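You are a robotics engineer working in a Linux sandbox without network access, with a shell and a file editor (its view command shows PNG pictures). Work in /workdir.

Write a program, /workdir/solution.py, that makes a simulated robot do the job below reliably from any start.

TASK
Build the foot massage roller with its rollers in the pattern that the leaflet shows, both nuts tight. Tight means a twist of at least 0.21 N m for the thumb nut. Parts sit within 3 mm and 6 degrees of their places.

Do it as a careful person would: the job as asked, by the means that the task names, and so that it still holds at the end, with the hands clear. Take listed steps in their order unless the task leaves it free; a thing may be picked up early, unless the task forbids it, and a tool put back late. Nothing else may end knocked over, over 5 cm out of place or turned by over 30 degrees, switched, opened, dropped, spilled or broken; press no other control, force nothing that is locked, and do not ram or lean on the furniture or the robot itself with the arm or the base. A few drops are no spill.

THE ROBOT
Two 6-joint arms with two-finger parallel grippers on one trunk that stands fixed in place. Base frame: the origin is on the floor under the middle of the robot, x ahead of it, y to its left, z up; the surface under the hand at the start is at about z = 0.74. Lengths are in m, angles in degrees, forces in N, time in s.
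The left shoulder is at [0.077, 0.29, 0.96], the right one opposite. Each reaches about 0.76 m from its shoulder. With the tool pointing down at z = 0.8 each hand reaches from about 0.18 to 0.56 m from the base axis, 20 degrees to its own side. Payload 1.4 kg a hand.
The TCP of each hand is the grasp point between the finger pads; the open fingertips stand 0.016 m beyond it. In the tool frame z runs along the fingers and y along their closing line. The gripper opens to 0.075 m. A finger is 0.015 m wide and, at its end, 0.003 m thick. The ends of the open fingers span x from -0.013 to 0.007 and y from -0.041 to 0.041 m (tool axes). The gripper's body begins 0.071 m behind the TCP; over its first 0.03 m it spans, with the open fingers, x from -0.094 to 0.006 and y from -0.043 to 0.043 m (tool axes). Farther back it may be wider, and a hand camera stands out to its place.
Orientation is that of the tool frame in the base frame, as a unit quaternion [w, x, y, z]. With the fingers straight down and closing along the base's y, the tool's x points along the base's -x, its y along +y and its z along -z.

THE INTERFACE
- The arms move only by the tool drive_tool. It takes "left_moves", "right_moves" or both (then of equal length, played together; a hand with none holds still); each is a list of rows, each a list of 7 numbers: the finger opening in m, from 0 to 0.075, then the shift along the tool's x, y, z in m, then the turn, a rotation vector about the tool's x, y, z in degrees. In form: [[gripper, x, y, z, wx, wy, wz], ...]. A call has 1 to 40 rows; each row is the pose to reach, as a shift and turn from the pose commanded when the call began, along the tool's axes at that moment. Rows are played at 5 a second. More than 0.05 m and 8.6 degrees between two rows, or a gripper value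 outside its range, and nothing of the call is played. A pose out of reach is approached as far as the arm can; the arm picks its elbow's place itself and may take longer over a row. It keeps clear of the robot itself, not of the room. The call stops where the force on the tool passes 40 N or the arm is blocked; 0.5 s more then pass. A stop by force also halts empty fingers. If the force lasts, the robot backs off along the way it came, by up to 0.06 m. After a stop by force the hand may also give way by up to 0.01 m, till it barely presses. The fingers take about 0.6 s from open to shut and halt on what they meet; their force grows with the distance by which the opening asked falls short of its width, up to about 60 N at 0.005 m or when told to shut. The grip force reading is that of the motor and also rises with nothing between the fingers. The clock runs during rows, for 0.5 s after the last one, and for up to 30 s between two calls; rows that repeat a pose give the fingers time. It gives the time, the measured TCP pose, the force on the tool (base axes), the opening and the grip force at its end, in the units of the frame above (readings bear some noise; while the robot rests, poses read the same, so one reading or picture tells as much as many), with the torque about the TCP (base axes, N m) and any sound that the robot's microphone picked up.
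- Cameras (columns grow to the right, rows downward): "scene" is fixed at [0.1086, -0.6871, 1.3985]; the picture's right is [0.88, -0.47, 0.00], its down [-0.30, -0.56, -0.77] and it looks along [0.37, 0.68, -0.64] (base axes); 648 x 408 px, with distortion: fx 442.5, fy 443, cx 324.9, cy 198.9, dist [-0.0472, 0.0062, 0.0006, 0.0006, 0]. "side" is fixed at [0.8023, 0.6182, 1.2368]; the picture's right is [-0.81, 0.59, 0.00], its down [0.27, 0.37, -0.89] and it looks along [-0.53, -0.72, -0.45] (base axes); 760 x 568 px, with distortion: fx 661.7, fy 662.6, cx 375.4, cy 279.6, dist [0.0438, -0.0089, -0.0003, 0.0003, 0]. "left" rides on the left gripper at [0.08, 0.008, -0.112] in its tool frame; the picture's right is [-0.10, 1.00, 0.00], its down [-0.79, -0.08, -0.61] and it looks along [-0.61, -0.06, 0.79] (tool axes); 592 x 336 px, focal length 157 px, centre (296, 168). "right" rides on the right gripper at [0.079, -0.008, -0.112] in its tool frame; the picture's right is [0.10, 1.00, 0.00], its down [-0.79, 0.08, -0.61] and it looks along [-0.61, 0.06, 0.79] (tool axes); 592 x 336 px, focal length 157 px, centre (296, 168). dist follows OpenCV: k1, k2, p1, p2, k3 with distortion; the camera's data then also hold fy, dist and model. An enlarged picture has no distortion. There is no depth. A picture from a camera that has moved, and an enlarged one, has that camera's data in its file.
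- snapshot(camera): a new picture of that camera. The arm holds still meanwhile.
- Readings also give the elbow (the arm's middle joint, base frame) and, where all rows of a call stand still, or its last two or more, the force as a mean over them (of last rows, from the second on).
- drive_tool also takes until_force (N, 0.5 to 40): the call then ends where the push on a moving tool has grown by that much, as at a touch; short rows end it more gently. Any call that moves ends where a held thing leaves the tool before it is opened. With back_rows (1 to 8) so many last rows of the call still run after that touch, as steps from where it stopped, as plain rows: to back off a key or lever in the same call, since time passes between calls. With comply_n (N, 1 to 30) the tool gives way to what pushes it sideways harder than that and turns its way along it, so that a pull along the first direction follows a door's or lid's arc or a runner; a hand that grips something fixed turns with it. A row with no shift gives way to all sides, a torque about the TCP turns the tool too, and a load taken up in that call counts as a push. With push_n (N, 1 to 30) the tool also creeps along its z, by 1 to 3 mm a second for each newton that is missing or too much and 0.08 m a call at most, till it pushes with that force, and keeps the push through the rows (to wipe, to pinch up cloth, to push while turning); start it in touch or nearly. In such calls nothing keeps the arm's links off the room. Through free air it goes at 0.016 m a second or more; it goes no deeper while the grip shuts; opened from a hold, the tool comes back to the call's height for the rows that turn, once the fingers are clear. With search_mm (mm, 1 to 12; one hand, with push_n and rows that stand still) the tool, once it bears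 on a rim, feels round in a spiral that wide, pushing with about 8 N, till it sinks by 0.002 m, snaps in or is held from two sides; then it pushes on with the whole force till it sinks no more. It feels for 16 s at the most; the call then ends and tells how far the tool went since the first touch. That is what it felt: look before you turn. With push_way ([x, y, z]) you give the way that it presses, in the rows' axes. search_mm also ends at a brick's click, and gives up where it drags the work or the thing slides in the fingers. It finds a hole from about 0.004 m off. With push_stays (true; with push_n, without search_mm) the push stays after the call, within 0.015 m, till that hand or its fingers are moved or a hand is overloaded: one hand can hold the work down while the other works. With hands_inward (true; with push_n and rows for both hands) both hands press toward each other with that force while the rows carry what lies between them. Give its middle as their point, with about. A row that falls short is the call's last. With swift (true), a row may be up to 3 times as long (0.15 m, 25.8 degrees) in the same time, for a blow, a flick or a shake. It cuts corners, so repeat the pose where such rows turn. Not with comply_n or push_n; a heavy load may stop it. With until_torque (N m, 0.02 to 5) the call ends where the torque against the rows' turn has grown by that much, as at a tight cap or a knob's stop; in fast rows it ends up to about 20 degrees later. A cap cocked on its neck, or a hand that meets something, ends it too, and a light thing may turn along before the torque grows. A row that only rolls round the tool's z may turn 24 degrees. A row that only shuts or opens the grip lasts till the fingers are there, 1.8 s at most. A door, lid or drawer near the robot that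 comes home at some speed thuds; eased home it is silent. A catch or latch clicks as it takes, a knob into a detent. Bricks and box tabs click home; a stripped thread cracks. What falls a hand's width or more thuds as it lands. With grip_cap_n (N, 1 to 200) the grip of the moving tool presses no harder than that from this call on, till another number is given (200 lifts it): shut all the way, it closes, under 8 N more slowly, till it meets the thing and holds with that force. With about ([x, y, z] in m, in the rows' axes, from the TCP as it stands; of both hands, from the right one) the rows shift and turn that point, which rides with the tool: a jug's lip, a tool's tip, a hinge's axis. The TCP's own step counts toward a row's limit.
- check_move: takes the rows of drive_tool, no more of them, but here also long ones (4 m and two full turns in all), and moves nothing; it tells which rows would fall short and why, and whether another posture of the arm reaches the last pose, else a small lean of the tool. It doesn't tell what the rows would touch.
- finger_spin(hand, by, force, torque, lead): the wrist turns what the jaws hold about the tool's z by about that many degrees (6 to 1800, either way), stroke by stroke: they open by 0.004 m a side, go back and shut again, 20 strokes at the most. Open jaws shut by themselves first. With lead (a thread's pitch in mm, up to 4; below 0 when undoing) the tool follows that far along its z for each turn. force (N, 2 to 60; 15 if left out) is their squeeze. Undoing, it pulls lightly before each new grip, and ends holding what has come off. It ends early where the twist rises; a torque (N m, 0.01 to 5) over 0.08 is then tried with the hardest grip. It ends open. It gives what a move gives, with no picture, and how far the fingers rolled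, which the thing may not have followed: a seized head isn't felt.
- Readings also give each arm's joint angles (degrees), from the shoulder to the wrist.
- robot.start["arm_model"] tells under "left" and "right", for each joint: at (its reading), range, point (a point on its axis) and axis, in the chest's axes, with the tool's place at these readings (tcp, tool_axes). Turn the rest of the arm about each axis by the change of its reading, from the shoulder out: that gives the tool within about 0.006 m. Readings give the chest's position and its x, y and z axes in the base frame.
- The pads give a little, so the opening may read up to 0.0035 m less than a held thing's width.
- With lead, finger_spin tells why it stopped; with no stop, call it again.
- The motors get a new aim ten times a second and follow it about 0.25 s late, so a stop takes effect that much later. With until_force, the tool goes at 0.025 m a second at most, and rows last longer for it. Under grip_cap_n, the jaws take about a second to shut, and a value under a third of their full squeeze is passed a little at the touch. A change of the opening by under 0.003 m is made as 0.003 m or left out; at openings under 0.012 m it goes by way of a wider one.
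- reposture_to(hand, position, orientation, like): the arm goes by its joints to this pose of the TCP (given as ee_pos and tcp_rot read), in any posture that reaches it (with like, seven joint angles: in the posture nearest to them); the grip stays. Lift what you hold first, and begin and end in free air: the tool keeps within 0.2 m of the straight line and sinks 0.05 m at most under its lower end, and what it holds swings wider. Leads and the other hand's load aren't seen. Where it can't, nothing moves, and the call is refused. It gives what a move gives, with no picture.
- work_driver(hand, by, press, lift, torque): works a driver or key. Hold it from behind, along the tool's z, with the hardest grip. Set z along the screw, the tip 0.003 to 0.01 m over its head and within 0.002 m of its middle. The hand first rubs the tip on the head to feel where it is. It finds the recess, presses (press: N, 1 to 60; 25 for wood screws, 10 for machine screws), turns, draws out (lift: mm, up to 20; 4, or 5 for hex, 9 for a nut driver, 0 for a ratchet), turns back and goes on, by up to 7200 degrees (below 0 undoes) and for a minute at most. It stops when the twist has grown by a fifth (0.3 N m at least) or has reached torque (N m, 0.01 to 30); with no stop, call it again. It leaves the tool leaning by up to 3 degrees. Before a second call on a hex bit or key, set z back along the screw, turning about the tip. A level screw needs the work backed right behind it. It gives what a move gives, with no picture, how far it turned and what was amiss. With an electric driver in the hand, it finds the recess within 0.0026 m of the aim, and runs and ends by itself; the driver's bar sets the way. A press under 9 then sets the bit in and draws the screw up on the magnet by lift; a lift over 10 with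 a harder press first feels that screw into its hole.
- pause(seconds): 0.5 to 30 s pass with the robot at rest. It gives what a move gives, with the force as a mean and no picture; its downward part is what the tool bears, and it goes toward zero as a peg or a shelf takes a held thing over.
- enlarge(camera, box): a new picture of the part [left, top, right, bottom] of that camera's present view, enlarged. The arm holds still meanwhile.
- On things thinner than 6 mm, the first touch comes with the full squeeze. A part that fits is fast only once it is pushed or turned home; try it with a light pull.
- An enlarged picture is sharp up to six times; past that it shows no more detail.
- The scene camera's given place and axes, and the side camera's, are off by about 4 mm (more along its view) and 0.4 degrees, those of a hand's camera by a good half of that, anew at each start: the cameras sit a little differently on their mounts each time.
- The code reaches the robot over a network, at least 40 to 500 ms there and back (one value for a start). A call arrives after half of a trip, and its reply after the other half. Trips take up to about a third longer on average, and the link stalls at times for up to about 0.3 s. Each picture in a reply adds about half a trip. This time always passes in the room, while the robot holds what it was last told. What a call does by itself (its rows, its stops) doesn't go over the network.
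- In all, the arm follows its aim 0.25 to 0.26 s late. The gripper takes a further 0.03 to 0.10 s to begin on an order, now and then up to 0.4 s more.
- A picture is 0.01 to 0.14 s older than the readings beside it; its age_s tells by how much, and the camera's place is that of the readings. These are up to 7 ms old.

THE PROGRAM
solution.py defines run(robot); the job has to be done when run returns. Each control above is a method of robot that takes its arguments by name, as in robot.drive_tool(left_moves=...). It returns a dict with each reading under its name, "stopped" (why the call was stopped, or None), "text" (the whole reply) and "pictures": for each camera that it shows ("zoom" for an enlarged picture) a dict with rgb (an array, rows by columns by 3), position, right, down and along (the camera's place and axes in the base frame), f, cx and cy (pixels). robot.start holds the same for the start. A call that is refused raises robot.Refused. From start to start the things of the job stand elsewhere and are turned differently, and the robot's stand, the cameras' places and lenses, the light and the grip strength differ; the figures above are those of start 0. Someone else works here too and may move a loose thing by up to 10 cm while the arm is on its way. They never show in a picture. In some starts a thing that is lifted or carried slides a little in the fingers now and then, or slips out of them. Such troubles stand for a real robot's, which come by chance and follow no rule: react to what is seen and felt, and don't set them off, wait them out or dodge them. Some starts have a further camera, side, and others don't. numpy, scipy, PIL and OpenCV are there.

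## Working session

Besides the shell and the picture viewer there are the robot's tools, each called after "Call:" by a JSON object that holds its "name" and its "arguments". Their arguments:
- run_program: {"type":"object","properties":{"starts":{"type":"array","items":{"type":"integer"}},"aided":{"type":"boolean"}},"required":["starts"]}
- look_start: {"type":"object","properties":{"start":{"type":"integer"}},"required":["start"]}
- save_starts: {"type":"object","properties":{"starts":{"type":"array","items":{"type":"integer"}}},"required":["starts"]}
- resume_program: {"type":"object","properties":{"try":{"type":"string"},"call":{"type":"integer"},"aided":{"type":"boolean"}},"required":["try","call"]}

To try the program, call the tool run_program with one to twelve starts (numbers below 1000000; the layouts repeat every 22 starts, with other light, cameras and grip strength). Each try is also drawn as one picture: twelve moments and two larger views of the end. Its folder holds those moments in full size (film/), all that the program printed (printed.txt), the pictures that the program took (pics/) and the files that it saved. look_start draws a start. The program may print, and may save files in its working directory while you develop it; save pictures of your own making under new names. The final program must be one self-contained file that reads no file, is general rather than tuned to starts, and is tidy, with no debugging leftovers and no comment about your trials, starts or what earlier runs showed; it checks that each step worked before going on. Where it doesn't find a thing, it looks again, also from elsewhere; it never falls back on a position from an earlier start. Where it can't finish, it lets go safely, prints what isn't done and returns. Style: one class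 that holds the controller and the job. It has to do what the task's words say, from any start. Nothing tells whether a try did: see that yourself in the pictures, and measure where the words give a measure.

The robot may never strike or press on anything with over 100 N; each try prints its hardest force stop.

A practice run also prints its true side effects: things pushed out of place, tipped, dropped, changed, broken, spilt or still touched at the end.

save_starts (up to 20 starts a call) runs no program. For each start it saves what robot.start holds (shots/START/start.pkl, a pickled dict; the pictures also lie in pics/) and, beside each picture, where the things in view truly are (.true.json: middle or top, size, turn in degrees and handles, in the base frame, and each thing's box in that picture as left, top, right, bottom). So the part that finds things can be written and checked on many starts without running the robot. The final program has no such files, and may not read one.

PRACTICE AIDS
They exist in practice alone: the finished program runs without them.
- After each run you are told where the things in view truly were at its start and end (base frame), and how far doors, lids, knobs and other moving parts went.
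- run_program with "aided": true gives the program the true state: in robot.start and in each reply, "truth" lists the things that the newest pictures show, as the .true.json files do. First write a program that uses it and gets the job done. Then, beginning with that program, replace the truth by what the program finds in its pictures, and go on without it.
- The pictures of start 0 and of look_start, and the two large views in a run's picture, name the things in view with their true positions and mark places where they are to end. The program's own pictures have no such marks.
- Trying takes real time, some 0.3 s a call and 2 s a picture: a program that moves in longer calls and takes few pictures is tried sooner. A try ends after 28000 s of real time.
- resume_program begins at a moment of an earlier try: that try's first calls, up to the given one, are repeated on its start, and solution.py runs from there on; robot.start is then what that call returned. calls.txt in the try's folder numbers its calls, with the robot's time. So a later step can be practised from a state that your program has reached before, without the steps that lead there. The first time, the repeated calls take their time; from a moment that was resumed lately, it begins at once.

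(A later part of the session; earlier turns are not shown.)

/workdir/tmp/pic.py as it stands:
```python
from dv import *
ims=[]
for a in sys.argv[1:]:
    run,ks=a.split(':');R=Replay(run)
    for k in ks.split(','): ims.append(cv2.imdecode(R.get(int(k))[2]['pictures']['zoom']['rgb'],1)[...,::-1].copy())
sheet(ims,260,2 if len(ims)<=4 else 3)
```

```bash
cd /workdir && cat > tmp/ax.py <<'E'
import re,glob,sys,numpy as np
np.set_printoptions(precision=1,suppress=True)
for f in sorted(glob.glob(f'runs/{sys.argv[1]}*/notes.txt')):
    out=[];k=99
    for l in open(f):
        m=re.search(r'choose (\d+)',l)
        if m:
            k=int(m[1])
            if k<4: out.append('|')
        m=re.search(r'lower 6.00 (\w+) (\w*) off \[(.*?)\] lag \[(.*?)\]',l)
        if m and k<4:
            o=np.array(m[3].split(),float);out.append(f"{'X' if m[1]=='False' else m[2][:1] or '.'}{o[0]:.1f},{o[1]:.1f}"+(f",{o[2]:.0f}" if m[1]=='False' else ''))
    print(f.split('/')[1][4:],*out)
E
python3 tmp/ax.py 029; awk '/choose 1 /,/choose 2 /' runs/029_start28/notes.txt | sed "s/  */ /g; s/\['le[^]]*\]//" | cut -c1-140 | head -34
```

```text
start23 | .0.3,-0.7 | X3.8,1.4,14 p-0.5,-0.8 | X1.8,2.4,14 .-0.6,-0.0 | X3.5,0.3,14 p-0.4,0.5
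start26 | X2.9,3.1,14 X3.2,2.4,14 p-1.1,-0.1 | p0.3,-0.9 | X2.7,1.7,13 X2.9,2.4,14 .0.0,-0.4 | .0.7,-1.2
start28 | p-0.3,-0.6 | X5.4,2.2,14 X3.4,3.4,14 X3.5,3.2,13 X1.8,3.9,14 X-0.8,1.2,10 p-0.8,-0.3 | .0.0,-0.0 | p-0.1,0.6
start30 | p-1.2,0.1 | .0.2,-0.7 | X4.8,3.7,13 X5.7,3.3,15 X5.0,3.0,14 p-0.8,-0.1 | p-0.8,-0.4
start32 | .0.7,-1.1 | p1.1,-2.1 | X6.1,3.2,15 p1.2,-1.2 | .-0.5,0.6
start33 | .-0.1,-0.1 | X2.1,1.8,14 p-0.5,-0.6 | p-0.3,-0.3 | X2.4,1.0,13 .-0.1,-1.1
start35
start37 | p-0.5,0.1 | p-0.0,0.0 | X4.1,1.8,14 X4.8,2.3,14 .0.0,0.0 | .-0.2,-0.7
start40 | .-2.0,1.7 | .-0.4,-1.1 | X7.7,1.6,15 p-0.9,-0.3 | .0.1,-1.5
start41 | | X2.0,1.4,16 p-1.5,0.7 | p0.2,-0.3 | .0.6,-1.9 | | | | | |
89 t115 choose 1 axle up [ 0.08 -0.25 0.04] right (40, 0.008, 0) 2.74 2.20 0.00 60
99 t133 settle 10.70 6 0.92
101 t137 pick 0.73 6.80 [ 0.21 0.21 0.04 -0. 0. -0. ]
101 t137 MARK held
106 t142 seen  [ 0.82 -3. -1.64 -0.08 0.14 -0. ] 173 0.91
114 t156 settle 9.01 8 0.91
118 t156 seen  [ 1.12 -1.04 -0.25 -0. -0.03 -0. ] 172 0.94
120 t162 settle 2.17 2 0.94
122 t165 lower 6.00 False pushed off [ 5.43 2.2 14.4 ] lag [ 4.22 2.34 8.25 0.85 -1.11 -0.09] [-1.2, -0.7, 3.2] 6.80
126 t165 seen  [ 0.48 0.33 -2.23 0.09 -0.23 -0. ] 162 0.88
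131 t170 seen  [ 0.05 -0.93 1.45 -0.08 0.27 0. ] 173 0.92
134 t177 settle 5.19 3 0.61
138 t177 seen  [-0.35 0.15 -0.18 -0.22 -0.04 0. ] 172 0.92
140 t184 lower 6.00 False pushed off [ 3.41 3.42 13.6 ] lag [ 3.05 3.08 7.48 0.75 -0.85 0.04] [1.9, 2.0, 4.8] 6.80
144 t184 seen  [ 0.67 0.13 1.46 0.08 -0.18 -0. ] 171 0.90
149 t188 seen  [-1.11 0.09 -2.02 -0.16 0.21 -0. ] 177 0.94
151 t194 lower 6.00 False pushed off [ 3.52 3.23 13.14] lag [ 2.62 2.24 7.03 0.61 -0.84 -0.03] [1.2, -0.2, 2.4] 6.80
155 t194 seen  [ 0.3 0.46 1.82 0.15 -0.11 0. ] 171 0.89
160 t199 seen  [-1.38 0.7 -1.23 -0.12 0.08 -0. ] 172 0.95
165 t208 settle 1.32 5 0.80
169 t208 seen  [-0.2 0.61 0.53 0.05 -0. -0. ] 176 0.89
171 t215 lower 6.00 False pushed off [ 1.82 3.87 14.39] lag [ 2.11 2.78 8.28 0.66 -0.73 0.02] [0.2, 0.3, 2.0] 6.80
175 t215 seen  [ 0.68 -0.51 0.79 -0.05 -0.08 -0. ] 171 0.91
180 t219 seen  [-0.92 0.46 -1.43 -0.01 0.17 0. ] 176 0.91
182 t226 lower 6.00 False pushed off [-0.82 1.18 10.28] lag [-0.23 0.45 4.28 -0.12 0.02 -0.01] [2.0, 2.0, 1.1] 6.80
186 t226 seen  [ 0.93 -0.82 0.99 0.04 -0.05 -0. ] 143 0.94
191 t230 seen  [ 0.07 -0.04 -0.75 -0.06 0.05 -0. ] 176 0.93
192 t235 settle 1.79 1 1.11
196 t235 seen  [ 0.39 -0.54 -0.08 -0.04 0.04 -0. ] 172 0.94
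198 t241 lower 6.00 True pushed off [-0.83 -0.29 8.79] lag [-0.78 -0.45 2.79 -0.12 0.16 0.02] [0.4, -1.0, 0.6] 6.80
200 t245 lower 0.00 True pushed off [-0.6 -0.27 1.19] lag [ 0.16 0.04 1.17 0.02 -0.14 0.04] [-1.1, -1.2, 0.7] 6.80
206 t248 part axle True 0.74 0.95 153 [ 1.26 -0.17 -0.09 0.35 1.34 -0. ]
206 t248 MARK 2
206 t248 choose 2 axle up [ 0.08 -0.2 0.04] right (30, 0.008, 0) 2.56 2.12 0.00 50
```

```bash
cd /workdir && awk '/choose 16/,/choose 17/' runs/029_start26/notes.txt | grep -E "lower|choose" | sed "s/  */ /g; s/lower //; s/ 43.*//" | cut -c1-120; ./py tmp/pic.py 029_start26:692,693,694,695,701,702
```

```text
669 t1014 choose 16 rail up [-0.11 -0.01 -0.01] left (20, 0.008, 0) 3.04 2.18 0.00 -91
689 t1047 17.50 True off [ 0.17 -0.4 17.33] lag [-0.08 -0.32 -0.12 0.09 0.11 -0.01] [0.5, -0.1, 0.6]
691 t1051 0.00 False pushed off [ 0.52 -0.87 8.46] lag [ 0.35 -0.51 8.51 -0.12 -0.48 -0.07] [2.0, -0.8, 7.2]
705 t1084 0.00 False pushed off [ 2.02 1.49 10.13] lag [ 0.39 0.15 10.2 -0.01 -0.4 0.02] [2.0, -1.6, 10.0]
715 t1113 0.00 False pushed off [ 2.37 1.48 10.6 ] lag [ 1.16 0.07 10.66 -0.04 -0.76 -0.04] [0.1, -0.1, 8.6]
725 t1142 0.00 False pushed off [2.15 1.35 9.18] lag [ 0.83 -0.7 9.25 0.03 -0.54 0.11] [-0.9, 0.7, 9.1]
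745 t1167 17.50 False pushed off [-0.05 -0.7 24.54] lag [-0.42 -0.59 7.09 -0.19 -0.37 -0.07] [1.2, -1.2, 7.9]
764 t1188 17.50 False pushed off [-0.52 -1.52 24.99] lag [ 0.05 -1.06 7.53 -0.26 -0.38 -0.02] [1.5, -1.5, 7.9]
788 t1215 17.50 False pushed off [ 1.24 -1.44 24.83] lag [ 1.41 -1.36 7.37 -0.15 -0.37 -0. ] [1.7, -0.6, 5.7]
805 t1234 17.50 False pushed off [ 1.55 -1.58 24.91] lag [ 1.36 -1.29 7.47 -0.14 -0.41 0.09] [-1.2, 0.4, 5.9]
822 t1254 17.50 False pushed off [ 0.35 -1.78 24.91] lag [ 0.06 -1.32 7.46 -0.19 -0.23 -0.13] [1.0, -0.1, 5.6]
848 t1280 17.50 True off [-0.6 -0.07 17.47] lag [-0.82 -0.54 0.07 0.26 0.29 -0.02] [0.9, 0.5, -0.6]
850 t1284 0.00 False pushed off [ 0.35 -1.8 11.29] lag [ 0.97 -1.77 11.33 -0.23 -0.42 -0.06] [-1.2, 0.6, 9.0]
864 t1317 0.00 False pushed off [ 1.33 -0.42 10.54] lag [ 1.75 -0.4 10.58 -0.33 -0.65 0.07] [1.0, -0.7, 10.7]
874 t1346 0.00 False pushed off [ 1.32 -0.24 10.71] lag [ 0.53 0.05 10.79 -0.05 -0.55 0. ] [-1.4, 0.2, 9.8]
884 t1375 0.00 False pushed off [ 1.3 -0.45 10.91] lag [ 1.44 -0.36 10.96 -0.24 -0.63 0.06] [-0.2, 1.0, 9.4]
895 t1387 17.50 True off [-0.03 0.54 11.95] lag [-0.14 1. -5.43 0.43 0.4 -0.12] [0.3, 0.2, 0.3]
896 t1389 0.00 True off [ 0.45 0.57 -0.85] lag [ 0.61 -0.05 -0.78 -0.03 0.1 -0.04] [-0.4, 0.2, 4.2]
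902 t1393 choose 17 nut up [ 0.03 -0.31 -0.01] right (40, 0.008, 0) 3.18 4.23 0.00 90
```

View /workdir/tmp/m0.png

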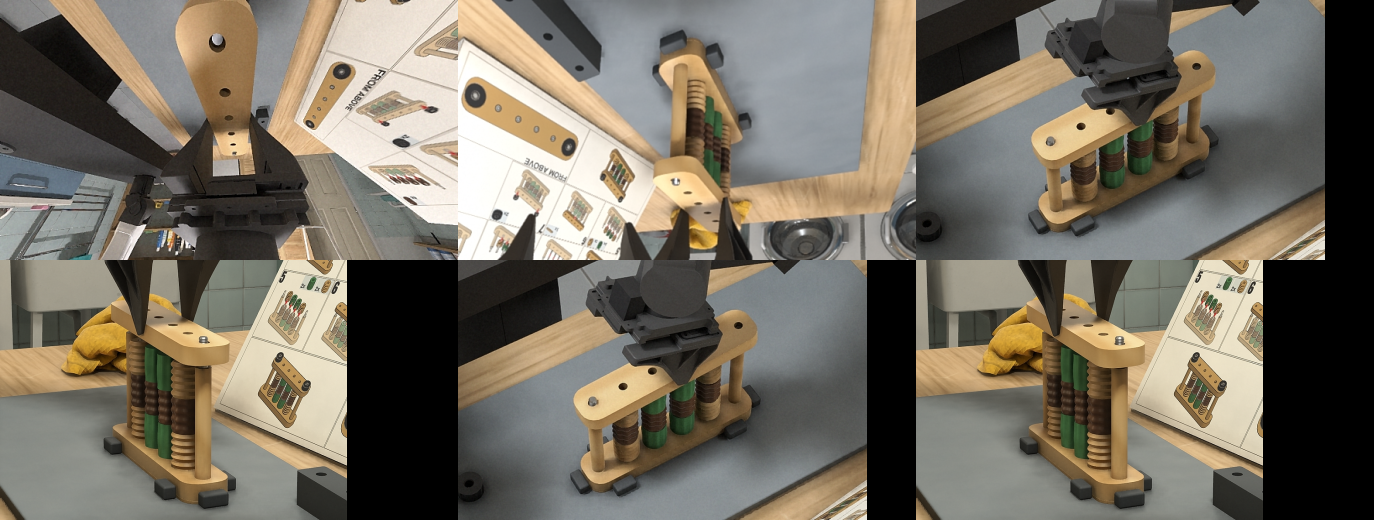

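```bash
cd /workdir; ls; wc -l src/*.py; cat build.sh mk.sh rs.sh; cat src/a_geometry.py src/b_vision.py
```

```text
__pycache__
build.sh
core.py
dev.py
dv.py
e1.py
e2.py
e3.py
harness.py
lib.py
mk.sh
mont.py
pics
py
rs.sh
runs
shots
solution.py
spy.py
src
st.py
start0
tmp
x1.py
x2.py
x3.py
x4.py
x5.py
x6.py
x7.py
x8.py
x9.py
  479 src/a_geometry.py
  274 src/b_vision.py
  187 src/c_finding.py
  297 src/d_control.py
   43 src/e_job.py
   72 src/f_survey.py
  326 src/g_hands.py
 1678 total
#!/bin/bash
cd /workdir; cat src/[a-z]_*.py > core.py
#!/bin/bash
cd /workdir; ./build.sh; cat core.py harness.py spy.py $1 > solution.py; python3 -m py_compile solution.py
#!/bin/bash
# rs.sh experiment run call
cd /workdir; ./mk.sh $1; python3 -c "
import pickle,base64
print('STATE =',base64.b64encode(pickle.load(open('runs/$2/states.pkl','rb'))[$3]))" >> solution.py
"""Builds the foot massage roller: axles, three layers of rollers, top rail and thumb nuts.

Every thing is a body of known shape whose outline is fitted to the pictures. The same fits
calibrate the cameras and the arms, whose readings are off by millimetres and degrees.
Lengths are in metres; angles are in radians unless they are called yaw, tilt or degrees.
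"""
import itertools
import math
from functools import lru_cache
from types import SimpleNamespace as Record

import cv2
import numpy as np
from scipy.spatial import ConvexHull, cKDTree
from scipy.spatial.transform import Rotation

X, Y, Z = np.eye(3)

# ---------------------------------------------------------------------------- the kit

TABLE_Z = 0.740
BOARD_Z = 0.752
AXLE_FOOT = 0.755
BASE_TOP = 0.770
SHOULDER_Z = 0.8675
AXLE_TOP = 0.879
RAIL_TOP = 0.8835
STUD_TOP = 0.894
ROLLER_LENGTH = 0.032
AXLE_SEATS = (0.051, 0.017, -0.017, -0.051)
STUD_SEATS = (0.086, -0.086)
RACK_SEATS = (0.072, 0.024, -0.024, -0.072)
ROLLERS = ("ribbed", "fluted", "knobbly")

# How the inside of an edge differs from its outside, as a direction in log colour.
ANY, DARK, COOL = range(3)
TONES = np.array([[0, 0, 0], [-0.58, -0.58, -0.58], [-1.2, 0, 1.2]], np.float32)


def piece(half, corner=0.0, at=(0, 0, 0), rings=(), sides=(), rim=None, holes=(), bore=0.0,
          lines=()):
    """An upright prism with rounded corners, and the edges by which it is recognised.

    rings: (height, radius, first degree, last degree, samples, tone), 0 degrees facing the eye.
    sides: (lowest, highest, radius, samples). rim: the tone of a flat piece's outline.
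    lines: (start, end, outward direction, samples) of straight edges that are dark inside.
    """
    marks = [(h, r, a, 0, tone) for h, r, a0, a1, n, tone in rings for a in np.linspace(a0, a1, n)]
    marks += [(h, r, a, 1, ANY) for h0, h1, r, n in sides for h in np.linspace(h0, h1, n)
              for a in (-90, 90)]
    return Record(half=np.array(half), corner=corner, at=np.array(at, float),
                  marks=np.array(marks), rim=rim, holes=holes, bore=bore, lines=lines)


def turned(radius, half_length, **more):
    return piece((radius, radius, half_length), radius, **more)


SHAPES = {
    "ribbed": [turned(0.014, 0.016, sides=[(-0.0128, 0.0128, 0.0139, 5)], rings=[
        (0.016, 0.012, 135, 225, 6, ANY), (0.016, 0.012, -50, 50, 6, ANY),
        (0.015, 0.0044, 60, 300, 9, DARK), (-0.0136, 0.014, -60, 60, 7, ANY),
        *[(rib, 0.014, -45, 45, 4, ANY) for rib in (-0.0068, -0.0004, 0.006)]])],
    "fluted": [turned(0.014, 0.016, sides=[(-0.007, 0.007, 0.0138, 5)], rings=[
        (0.016, 0.0132, 105, 255, 7, ANY), (0.016, 0.0132, -60, 60, 6, ANY),
        (0.015, 0.0044, 60, 300, 9, DARK), (-0.016, 0.0132, -60, 60, 7, ANY)])],
    "knobbly": [turned(0.014, 0.016, sides=[(-0.012, 0.012, 0.0133, 4)], rings=[
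        (0.016, 0.0126, 110, 250, 7, ANY), (0.016, 0.0126, -60, 60, 6, ANY),
        (0.015, 0.0044, 60, 300, 9, DARK), (-0.016, 0.0126, -50, 50, 7, ANY)])],
    "nut": [turned(0.015, 0.007, sides=[(-0.004, 0.004, 0.015, 3)], rings=[
        (0.007, 0.015, 105, 255, 9, ANY), (0.007, 0.015, -60, 60, 6, ANY),
        (0.006, 0.0043, 60, 300, 9, DARK), (-0.007, 0.015, -70, 70, 9, ANY)])],
    "axle": [turned(0.004, 0.062, sides=[(-0.057, 0.057, 0.004, 20)], rings=[
        (0.062, 0.0022, 140, 220, 4, ANY), (-0.0595, 0.004, 40, 65, 2, ANY),
        (-0.0595, 0.004, -65, -40, 2, ANY), (-0.062, 0.0022, -30, 30, 3, ANY)])],
    "rail": [piece((0.022, 0.102, 0.008), 0.016, rim=ANY, holes=AXLE_SEATS + STUD_SEATS,
                   bore=0.0045)],
    "frame": [piece((0.022, 0.102, 0.009), 0.016, (0, 0, -0.009), rim=ANY, holes=AXLE_SEATS,
                    bore=0.0037)]
    + [turned(0.007, 0.04875, at=(0, y, 0.04875), sides=[(-0.044, 0.044, 0.007, 12)],
              rings=[(0.04875, 0.007, -130, 130, 9, ANY)]) for y in STUD_SEATS]
    + [turned(0.004, 0.01325, at=(0, y, 0.11075), sides=[(-0.01, 0.0, 0.004, 3)])
       for y in STUD_SEATS],
    "rack": [piece((0.014, 0.09, 0.015), 0.003, rim=DARK)],
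    "board": [piece((0.135, 0.33, 0.006), 0.001, (-0.02, 0, -0.006), rim=COOL)]
    + [piece((0.006, 0.012, 0.006), at=(x, y, 0.006)) for x in (-0.0285, 0.0285)
       for y in (-0.068, 0.068)]
    + [piece((0.013, 0.006, 0.006), at=(0, y, 0.006)) for y in (-0.1085, 0.1085)],
    "fingertips": [piece((0, 0, 0), lines=[
        ((0.007, s * 0.0406, 0.014), (0.007, s * 0.0445, -0.008), s * Y, 10),
        ((-0.0067, s * 0.0375, 0.013), (-0.0158, s * 0.0375, 0.003), -s * Y, 8),
        ((0.007, s * 0.0381, 0.016), (0.007, s * 0.0392, 0.016), X, 3)]) for s in (-1, 1)],
    "table": [piece((1, 1, 0.02), at=(0, 0, -0.02))],
    "plate": [piece((0.122, 0.43, 0.034))],
    "mast": [turned(0.04, 0.5)],
    "cloth": [turned(0.026, 0.022)],
    "leaflet": [piece((0.1485, 0.21, 0.0005), 0.001, (0.1485, 0, 0), rim=ANY)],
}


def body(kind, p, R=np.eye(3)):
    """A thing with its pose; cov is that pose's uncertainty, or None if fits may not move it."""
    return Record(identity=object(), kind=kind, half=SHAPES[kind][0].half, p=np.array(p, float),
                  R=np.array(R), cov=None, support=0.0, seen=0, tried=[])


def place(thing, entry, axle=None):
    """The seat in which a part has this thing's pose, and which it enters so far above that."""
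    seat = body(thing.kind, thing.p, thing.R)
    seat.entry, seat.axle, seat.part = entry, axle, None
    seat.approach = entry + (0.008 if thing.kind == "rail" else 0.015)
    return seat


# ---------------------------------------------------------------------------- rotations

def rot_x(a):
    c, s = math.cos(a), math.sin(a)
    return np.array([[1, 0, 0], [0, c, -s], [0, s, c]])


def rot_y(a):
    c, s = math.cos(a), math.sin(a)
    return np.array([[c, 0, s], [0, 1, 0], [-s, 0, c]])


def rot_z(a):
    c, s = math.cos(a), math.sin(a)
    return np.array([[c, -s, 0], [s, c, 0], [0, 0, 1]])


def rotation(vector):
    return cv2.Rodrigues(np.array(vector, float))[0]


def rotvec(R):
    return Rotation.from_matrix(R).as_rotvec()


def norm(v):
    return np.linalg.norm(v, axis=-1)


def unit(v):
    return v / (norm(v)[..., None] + 1e-12)


def swing(a, b):
    """The least rotation that takes direction a to direction b."""
    axis = np.cross(a, b)
    return rotation(unit(axis) * math.atan2(norm(axis), np.dot(a, b)))


def difference(pose, other):
    """Shift and rotation vector that lead from other to pose."""
    return np.r_[pose[0] - other[0], rotvec(pose[1] @ other[1].T)]


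def compose(pose, local):
    return pose[0] + pose[1] @ local[0], pose[1] @ local[1]


def invert(pose):
    return -pose[0] @ pose[1], pose[1].T


def pose_of(thing):
    return thing.p, thing.R


def raised(pose, height):
    return pose[0] + height * Z, pose[1]


def orbited(pose, centre, degrees):
    """A pose after a turn about the upright axis through the centre."""
    turn = rot_z(math.radians(degrees))
    return centre + turn @ (pose[0] - centre), turn @ pose[1]


def spread(shift, degrees, axes=np.eye(3), lever=np.zeros(3)):
    """Covariance of a pose from its standard deviations along and about the given axes.

    lever leads to the pose from the point about which it may turn.
    """
    effect = np.block([[axes, np.cross(axes.T, lever).T], [0 * axes, axes]])
    sigma = np.r_[np.ones(3) * shift, np.ones(3) * np.radians(degrees)]
    return effect @ np.diag(sigma ** 2 + 1e-12) @ effect.T


# ---------------------------------------------------------------------------- the arms

SIDE = {"left": 1.0, "right": -1.0}
TOOL_DOWN = np.diag([-1.0, 1.0, -1.0])
JOINT_LOW = np.radians([-148, -88, -66, -178, -88, -118])
JOINT_HIGH = np.radians([148, 118, 85, -2, 88, 118])
LINKS = np.array([[0.02, 0, 0], [0, 0, 0.264], [0.245, 0, 0.06], [0, 0, -0.074], [0, 0, 0],
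                  [-0.044, 0, -0.1663]])
JOINT_TURNS = (rot_z, rot_y, rot_y, rot_y, rot_x, rot_z)
JOINT_AXES = (2, 1, 1, 1, 0, 2)
LINK_WEIGHTS = np.array([0, 12, 9, 4.5, 3.5, 6])
MAX_GAP = 0.075


def attitude(yaw, tilt):
    """Tool axes with the fingers leaning ahead by tilt, toward yaw, closing level."""
    return rot_z(math.radians(yaw)) @ rot_y(-math.radians(tilt)) @ TOOL_DOWN


def heading(direction):
    return math.degrees(math.atan2(direction[1], direction[0]))


def arm_root(hand):
    return np.array([0.06, 0.3 * SIDE[hand], 0.96])


def chain(hand, joints):
    """Places of the six joints and the TCP, the joints' axes, and the tool's axes."""
    R, points, axes = np.eye(3), [arm_root(hand)], []
    for angle, turn, axis, link in zip(joints, JOINT_TURNS, JOINT_AXES, LINKS):
        R = R @ turn(angle)
        axes.append(R[:, axis])
        points.append(points[-1] + R @ link)
    return np.array(points), np.array(axes), R @ TOOL_DOWN


def forward(hand, joints):
    points, _, R = chain(hand, joints)
    return points[-1], R


def inverse(hand, p, R):
    """Joint angles for a tool pose; a pose too far away gives an elbow beyond its range."""
    G = R @ TOOL_DOWN
    wrist = p - G @ LINKS[5] - arm_root(hand)
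    base = math.atan2(wrist[1], wrist[0])
    M = rot_z(-base) @ G
    pitch = math.atan2(M[0, 2], M[2, 2])
    out = math.hypot(wrist[0], wrist[1]) - LINKS[0, 0] - LINKS[3, 2] * math.sin(pitch)
    up = wrist[2] - LINKS[3, 2] * math.cos(pitch)
    upper, fore = norm(LINKS[1:3])
    far = min(max(math.hypot(out, up), 0.05), upper + fore - 1e-6)
    shoulder = math.atan2(out, up) - math.acos((upper ** 2 + far ** 2 - fore ** 2) / (2 * upper * far))
    elbow = (math.pi / 2 + math.atan2(LINKS[2, 2], LINKS[2, 0])
             - math.acos((upper ** 2 + fore ** 2 - far ** 2) / (2 * upper * fore)))
    return np.array([base, shoulder, elbow, pitch - shoulder - elbow,
                     -math.asin(min(max(M[1, 2], -1), 1)), math.atan2(M[1, 0], M[1, 1])])


def joint_room(joints):
    """Degrees left to the nearest joint limit."""
    return math.degrees(min((joints - JOINT_LOW).min(), (JOINT_HIGH - joints).min()))


def within_range(joints):
    """The nearest joint angles in range, the shoulder making up for a more bent elbow."""
    margin = math.radians(3)
    clipped = np.clip(joints, JOINT_LOW + margin, JOINT_HIGH - margin)
    clipped[1] -= (clipped[2] - joints[2]) / 2
    return clipped


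def joint_path(hand, stations, step=0.035, degrees=7):
    """Evenly spaced joint angles from the first station, through the others, to the last."""
    dense = np.concatenate([np.linspace(a, b, 12) for a, b in zip(stations, stations[1:])])
    rates = np.array([jacobian(hand, a) @ (b - a) for a, b in zip(dense, dense[1:])])
    rows = np.r_[0, np.maximum(norm(rates[:, :3]) / step + 1e-9,
                               np.degrees(norm(rates[:, 3:])) / degrees).cumsum()]
    marks = np.linspace(0, rows[-1], 2 + int(rows[-1]))[1:]
    return np.array([np.interp(marks, rows, column) for column in dense.T]).T


def jacobian(hand, joints):
    points, axes, _ = chain(hand, joints)
    return np.r_[np.cross(axes, points[-1] - points[:-1]).T, axes.T]


def gravity_load(hand, joints):
    points, axes, _ = chain(hand, joints)
    weights = np.triu(np.tile(LINK_WEIGHTS, (6, 1)))
    lever = weights @ ((points[:-1] + points[1:]) / 2) - weights.sum(1)[:, None] * points[:-1]
    return lever[:, 0] * axes[:, 1] - lever[:, 1] * axes[:, 0]


# An arm's errors: joint offsets, joint play, sag per load, root shift, camera shift and turn.
OFFSET, PLAY, SAG, ROOT, MOUNT, AIM = (slice(0, 6), slice(6, 12), slice(12, 18), slice(18, 21),
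                                       slice(21, 24), slice(24, 27))
PLAY_SIGMA = np.radians([0.12, 0.05, 0.06, 0.08, 0.10, 0.08])
ERROR_SIGMA = np.r_[np.radians([0.8, 0.8, 0.8, 2.5, 2.5, 3.0]), PLAY_SIGMA,
                    np.radians([0.001, 0.06, 0.06, 0.5, 0.4, 0.3]), [0.01] * 3, [0.003] * 3,
                    np.radians([0.25] * 3)]


def joint_errors(hand, joints, errors):
    return errors[OFFSET] + errors[PLAY] + errors[SAG] * gravity_load(hand, joints)


def true_pose(hand, joints, errors):
    """Where the tool is when the joints read so."""
    p, R = forward(hand, joints + joint_errors(hand, joints, errors))
    return p + errors[ROOT], R


def camera_pose(hand, joints, errors, mount):
    p, R = true_pose(hand, joints, errors)
    return p + R @ (mount[0] + errors[MOUNT]), R @ rotation(errors[AIM]) @ mount[1]


def joints_for(hand, pose, errors):
    """What the joints read when the tool is at this pose."""
    joints = inverse(hand, pose[0] - errors[ROOT], pose[1])
    return joints - joint_errors(hand, joints - errors[OFFSET], errors)


# ---------------------------------------------------------------------------- solids

FACETS = 18
PRISM = np.array([[math.cos(a), math.sin(a), 0] for a in np.arange(16) * math.pi / 8] + [Z, -Z])

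# Sections of a finger from its tip back: tool z, least tool x, thickness.
FINGER = ((0.016, -0.007, 0.003), (-0.015, -0.034, 0.007), (-0.032, -0.058, 0.013),
          (-0.056, -0.094, 0.022))
FINGER_FRONT = 0.007


def solids(bodies):
    """Each piece of the bodies as the planes (normal, offset) that bound it."""
    found = []
    for thing in bodies:
        normals = PRISM @ thing.R.T
        for part in SHAPES[thing.kind]:
            core = part.half - [part.corner, part.corner, 0]
            reach = np.abs(PRISM) @ core + part.corner * (PRISM[:, 2] == 0)
            found.append(np.c_[normals, -reach - normals @ (thing.p + thing.R @ part.at)])
    return np.array(found).reshape(-1, FACETS, 4)


def hull_planes(corners):
    planes = np.unique(ConvexHull(corners).equations.round(6), axis=0)
    return planes[np.arange(FACETS) % len(planes)]


def box_corners(*spans):
    return np.array(list(itertools.product(*spans)))


def around(thing, margin):
    """The corners of a box that holds a part."""
    corners = box_corners(*[(-half, half) for half in thing.half + margin])
    return thing.p + (SHAPES[thing.kind][0].at + corners) @ thing.R.T


def skin(corners, step):
    """Points all over the faces of a block whose corners are ordered as box_corners does."""
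    shares = box_corners(*[np.linspace(0, 1, 2 + int(norm(corners[7] - corners[7 - k]) / step))
                           for k in (4, 2, 1)])
    shares = shares[np.any(shares % 1 == 0, axis=1), None]
< truncated lines 409-506 >
...dict.fromkeys(ROLLERS, (0.008, 0.012))}


@lru_cache(maxsize=None)
def pinch(kind, spin, tilt, depth=0.008, back=0.0):
    """The tool's pose in the axes of a part that it holds across its axis.

    That axis crosses the fingers at the tool z given by depth, unless they grip farther back.
    """
    R, lean = attitude(spin, tilt), math.radians(tilt)
    height = TIP_HEIGHTS[kind] + 0.01 * max(math.sin(lean), 0) + (0.016 - depth) * math.cos(lean)
    return height * Z - R @ [-0.003, 0, depth] - back * np.cross(R[:, 1], Z), R


def grasps(thing):
    """The tool poses that take a part from above, each with its style: tilt, depth and back."""
    rail = thing.kind == "rail"
    for R, spin, *style in itertools.product(
            (thing.R, thing.R @ rot_x(math.pi)), (90, 270) if rail else range(0, 360, 10),
            range(-90, 81, 10), DEPTHS[thing.kind], (0, 0.035, 0.07) if rail else (0,)):
        if R[2, 2] > -0.7:
            pose = compose((thing.p, R), pinch(thing.kind, spin, *style))
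            if pose[1][2, 2] < -0.15:
                yield tuple(style), pose

# ---------------------------------------------------------------------------- outlines

def round_outline(part, centres, axis, eye):
    """Edge samples of a turned piece, for one centre or for many."""
    to_eye = eye - centres
    height = (to_eye @ axis)[..., None]
    radial = to_eye - height * axis
    up = (np.where(height < 0, -1, 1) * axis)[..., None, :]
    front = unit(radial)[..., None, :]
    across = np.cross(up, front)
    h, r, degrees, on_side, tone = part.marks.T
    hidden = np.arcsin(np.minimum(part.corner / (norm(radial) + 1e-9), 0.8))[..., None]
    angle = (np.radians(degrees) - hidden * np.sin(np.radians(degrees)))[..., None]
    outward = np.cos(angle) * front + np.sin(angle) * across
    tangent = np.where(on_side[:, None] > 0, up, np.cross(up, outward))
    points = centres[..., None, :] + h[:, None] * up + r[:, None] * outward
    return points, tangent, outward, tone.astype(int)


def flat_outline(part, centre, R, eye):
    """Edge samples of a flat piece: its rims and the holes in its upper face."""
    (a, b, c), r = part.half, part.corner
    step = max(0.007, b / 25)
    flat = [((s * a, y, 0), s * X) for s in (-1, 1) for y in np.arange(r - b + 0.003, b - r, step)]
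    flat += [((x, s * b, 0), s * Y) for s in (-1, 1) for x in np.arange(r - a + 0.002, a - r, step)]
    for angle in np.radians(np.arange(11.25, 360, 22.5)) if r > 0.01 else ():
        out = rot_z(angle)[:, 0]
        flat.append((np.sign(out) * [a - r, b - r, 0] + r * out, out))
    points, outward = np.array(flat).transpose(1, 0, 2)
    facing = np.sum((R.T @ (eye - centre) - points) * outward, axis=1) > 0
    upper = ~facing | (part.rim == ANY)
    points = np.r_[points[upper] + c * Z, points[facing] - c * Z]
    outward = np.r_[outward[upper], outward[facing]]
    tone = np.full(len(points), part.rim)
    for y in part.holes:
        points = np.r_[points, y * Y + c * Z + part.bore * PRISM[:16:2]]
        outward = np.r_[outward, PRISM[:16:2]]
        tone = np.r_[tone, [DARK] * 8]
    return centre + points @ R.T, np.cross(Z, outward) @ R.T, outward @ R.T, tone


def outline(thing, eye):
    """Points on a body's edges with their tangents, outward directions and tones."""
    found = []
    for part in SHAPES[thing.kind]:
        centre = thing.p + thing.R @ part.at
        if len(part.marks):
            found.append(round_outline(part, centre, thing.R[:, 2], eye))
        elif part.rim is not None:
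            found.append(flat_outline(part, centre, thing.R, eye))
        for start, end, outward, count in part.lines:
            points = centre + np.linspace(start, end, count) @ thing.R.T
            found.append((points, unit(np.gradient(points, axis=0)), [thing.R @ outward] * count,
                          [DARK] * count))
    return [np.concatenate(column) for column in zip(*found)]


# ---------------------------------------------------------------------------- pictures

# Makes differences of colour count for more than differences of brightness.
VIVID = (4 * np.eye(3) - 1).astype(np.float32)


def picture(data):
    """A camera's reply as a picture without distortion, with pixel centres at whole numbers."""
    rgb = np.ascontiguousarray(data["rgb"])
    f, centre = data["f"], np.array([data["cx"], data["cy"]]) - 0.5
    if np.any(data.get("dist", 0)):
        lens = np.array([[f, 0, centre[0]], [0, data["fy"], centre[1]], [0, 0, 1]])
        plain = np.array([[f, 0, centre[0]], [0, f, centre[1]], [0, 0, 1]])
        rgb = cv2.undistort(rgb, lens, np.array(data["dist"], float), None, plain)
    return Record(rgb=rgb, f=f, centre=centre, size=np.array(rgb.shape[1::-1]), fields={})


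def stated_pose(data):
    axes = np.c_[data["right"], data["down"], data["along"]]
    return np.array(data["position"], float), Rotation.from_matrix(axes).as_matrix()


def project(pic, local):
    """Pixels of points that are given in the camera's axes."""
    return pic.centre + pic.f * local[..., :2] / np.maximum(local[..., 2:], 1e-4)


def within(pic, pixels, margin=3):
    return np.all((pixels > margin) & (pixels < pic.size - 1 - margin), axis=-1)


def box_around(lens, view, points):
    """The part of a camera's picture that holds the points, or None if they are not in it."""
    pixels = project(lens, (points - view.p) @ view.R)
    middle = (pixels.min(0) + pixels.max(0)) / 2
    half = np.maximum(np.ptp(pixels, axis=0) / 2 + 2, lens.size / 12)
    low, high = np.clip([middle - half, middle + half], 0, lens.size).astype(int)
    return [*low.tolist(), *high.tolist()] if (high - low).min() > 30 else None


def image_direction(local, direction):
    return unit(direction[..., :2] * local[..., 2:] - local[..., :2] * direction[..., 2:])


def look_up(image, pixels):
    at = np.clip(pixels + 0.5, 0, np.array(image.shape[1::-1]) - 1).astype(int)
    return image[at[..., 1], at[..., 0]]


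def edge_field(pic, blur):
    """Per pixel, the doubled angle of the edge's normal, of length 1 on a distinct edge."""
    if blur not in pic.fields:
        tones = cv2.GaussianBlur(np.log(pic.rgb + np.float32(25)), (0, 0), blur) @ VIVID
        gx, gy = (cv2.Sobel(tones, cv2.CV_32F, *order, scale=blur / 8) for order in ((1, 0), (0, 1)))
        xx, xy, yy = (gx * gx).sum(2), (gx * gy).sum(2), (gy * gy).sum(2)
        pic.fields[blur] = np.dstack([xx - yy, 2 * xy]) / (xx + yy + 0.07 ** 2)[..., None]
    return pic.fields[blur]


def agreement(pic, local, tangent, blur):
    """How well edge samples (camera axes) lie along the picture's edges, and which are in it."""
    pixels = project(pic, local)
    field = look_up(edge_field(pic, blur), pixels)
    t = image_direction(local, tangent)
    score = (field[..., 0] * (t[..., 1] ** 2 - t[..., 0] ** 2)
             - field[..., 1] * 2 * t[..., 0] * t[..., 1])
    inside = within(pic, pixels)
    return score * inside, inside


def blur_for(pic, distance, tolerance):
    """The blur at which edges that are off by the tolerance still count."""
    return float(2 ** np.clip(round(math.log2(0.6 * tolerance * pic.f / distance)), 0, 4))


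def find_edges(pic, pixels, normals, tone, reach):
    """Offset along each normal to the likeliest edge within reach, and that edge's weight."""
    half = int(min(1.6 * reach.max(), 60)) + 3
    steps = np.arange(-half, half + 1)
    line = pixels[:, None] + steps[:, None] * normals[:, None]
    along = (normals[:, ::-1] * [1, -1])[:, None]
    profile = np.mean([cv2.remap(pic.rgb, (line + k * along).astype(np.float32), None,
                                 cv2.INTER_LINEAR, borderMode=cv2.BORDER_REPLICATE)
                       for k in (-1.5, -0.5, 0.5, 1.5)], axis=0, dtype=np.float32)
    kernel = np.array([[-0.25, -0.5, 0, 0.5, 0.25]], np.float32)
    slope = norm(cv2.filter2D(profile, -1, kernel))
    contrast = cv2.filter2D(np.log(profile + 25), -1, -kernel)
    strength = np.where((tone == ANY)[:, None], norm(contrast),
                        np.einsum("nsc,nc->ns", contrast, TONES[tone]))[:, 1:-1]
    before, here, after = slope[:, :-2], slope[:, 1:-1], slope[:, 2:]
    offset = steps[1:-1] + 0.5 * (before - after) / np.minimum(before - 2 * here + after, -1e-6)
    far = np.abs(offset) / reach[:, None]
    peak = (here >= before) & (here > after) & (strength > 0.045) & (far < 1.6)
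    merit = peak * np.sqrt(np.clip(strength, 0, 0.5)) * np.exp(-0.5 * np.minimum(far, 9) ** 2)
    rows, best = np.arange(len(pixels)), merit.argmax(1)
    weight = peak[rows, best] * np.clip(strength[rows, best] / 0.15, 0, 1)
    return offset[rows, best] * (weight > 0), weight


def edge_residuals(view, pic, samples, reach):
    """Distances from samples to the edges found, as (points, sideways directions, distances,
    weights, noise), all in the room's axes and units."""
    points, tangent, outward, tone = samples
    local = (points - view.p) @ view.R
    keep = within(pic, project(pic, local))
    if not keep.any():
        return None
    local = local[keep]
    normals = image_direction(local, tangent[keep] @ view.R)[:, ::-1] * [1, -1]
    inward = np.sum(normals * image_direction(local, outward[keep] @ view.R), axis=1) < 0
    normals[inward] *= -1
    sideways = np.c_[normals, -np.sum(normals * local[:, :2], axis=1) / local[:, 2]]
    pixel = local[:, 2] / pic.f / norm(sideways)
    offset, weight = find_edges(pic, project(pic, local), normals, tone[keep],
                                np.maximum(reach / pixel, 1.2))
    return (points[keep], unit(sideways) @ view.R.T, offset * pixel, weight,
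            np.hypot(0.35 * pixel, 0.00015))


def narrowing(reach):
    """How far from the outlines a fit looks for edges, round by round."""
    return [*(reach * 0.6 ** np.arange(max(1, round(math.log(0.0006 / reach, 0.6))))), 0.0006]


def fit(views, things, scenery, reaches):
    """Moves the views and things that have a covariance till outlines and pictures agree.

    Their covariances shrink accordingly, and each thing learns how many of its edge samples
    were in sight (seen) and what share of them was found (support).
    """
    free = [item for item in (*views, *things) if item.cov is not None]
    slot = {id(item): slice(6 * k, 6 * k + 6) for k, item in enumerate(free)}
    priors = [((item.p, item.R), np.linalg.inv(item.cov)) for item in free]
    for reach in reaches:
        planes = solids({id(item): item for item in (*things, *scenery)}.values())
        blocks = [(None, np.zeros((0, 6 * len(free))), *np.zeros((3, 0)))]
        for view, thing in itertools.product(views, things):
            samples = outline(thing, view.p)
            visible = in_sight(view.p, samples[0], np.r_[planes, view.blockers])
            for pic in view.pictures:
                found = edge_residuals(view, pic, [column[visible] for column in samples], reach)
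                if found:
                    points, sideways, *rest = found
                    rows = np.zeros((len(points), 6 * len(free)))
                    for item, sign in ((thing, 1), (view, -1)):
                        if item.cov is not None:
                            rows[:, slot[id(item)]] = sign * np.c_[
                                sideways, np.cross(points - item.p, sideways)]
                    blocks.append((thing, rows, *rest))
        rows, miss, weight, noise = (np.concatenate(column) for column in list(zip(*blocks))[1:])
        belief, pull = np.zeros((6 * len(free),) * 2), np.zeros(6 * len(free))
        for item, (pose, certainty) in zip(free, priors):
            belief[slot[id(item)], slot[id(item)]] = certainty
            pull[slot[id(item)]] = certainty @ difference(pose, (item.p, item.R))
        step = np.zeros(6 * len(free))
        for width in reach * np.array([1, 0.5, 0.25, 0.12, 0.12]):
            outlier = ((miss - rows @ step) / np.hypot(width, 1.5 * noise)) ** 2
            weighted = rows.T * (weight / (1 + outlier) ** 2 / (2 * noise) ** 2)
            certainty = belief + weighted @ rows
            step = np.linalg.solve(certainty, pull + weighted @ miss)
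        for item in free:
            change = step[slot[id(item)]]
            item.p, item.R = item.p + change[:3], rotation(change[3:]) @ item.R
    covariance = np.linalg.inv(certainty)
    for item in free:
        item.cov = covariance[slot[id(item)], slot[id(item)]]
    for thing in things:
        hits = [(weight > 0) & (np.abs(miss - rows @ step) < 0.0003 + 2 * noise)
                for owner, rows, miss, weight, noise in blocks if owner is thing]
        thing.seen = sum(map(len, hits))
        thing.support = sum(map(np.sum, hits)) / max(thing.seen, 1)


def visible_outline(view, things, scenery):
    points, tangent = (np.concatenate(column) for column in
                       list(zip(*[outline(thing, view.p) for thing in things]))[:2])
    keep = in_sight(view.p, points, np.r_[solids([*things, *scenery]), view.blockers])
    return points[keep], tangent[keep]


def grid(*spans, step):
    """All combinations of offsets within plus and minus each span."""
    return box_corners(*[np.arange(-int(span / step), int(span / step) + 1) * step for span in spans])


def seek(views, things, scenery, shifts, turns, tolerance, reluctance=0):
    """Shifts and turns the things together, about the first, to where they match best."""
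    pivot = things[0].p
    total, count = np.zeros((2, len(turns), len(shifts)))
    for view in views:
        points, tangent = visible_outline(view, things, scenery)
        stride = 1 + len(points) // 150
        for (k, turn), pic in itertools.product(enumerate(turns), view.pictures):
            local = ((points[::stride] - pivot) @ turn.T + pivot - view.p) @ view.R
            score, inside = agreement(pic, local + (shifts @ view.R)[:, None],
                                      tangent[::stride] @ turn.T @ view.R,
                                      blur_for(pic, norm(pivot - view.p), tolerance))
            total[k] += score.sum(1)
            count[k] += inside.sum(1)
    merit = total / np.maximum(count, 0.7 * count.max() + 1)
    moves = np.hypot(norm(shifts), 0.05 * norm(rotvec(turns))[:, None])
    k, best = np.unravel_index((merit - reluctance * moves).argmax(), merit.shape)
    for thing in things:
        thing.p, thing.R = pivot + turns[k] @ (thing.p - pivot) + shifts[best], turns[k] @ thing.R
    return merit[k, best]


def best_view_turn(view, things, pivot, span, step):
    """The turn of a view about the pivot, within span, that matches the things best."""
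    points, tangent = (column[::2] for column in visible_outline(view, things, []))
    turns = Rotation.from_rotvec(grid(span, span, span, step=step)).as_matrix()
    pic = view.pictures[0]
    score, _ = agreement(pic, ((points - pivot) @ turns + pivot - view.p) @ view.R,
                         tangent @ turns @ view.R, blur_for(pic, 1, 1.5 * step))
    return turns[score.sum(1).argmax()]
```

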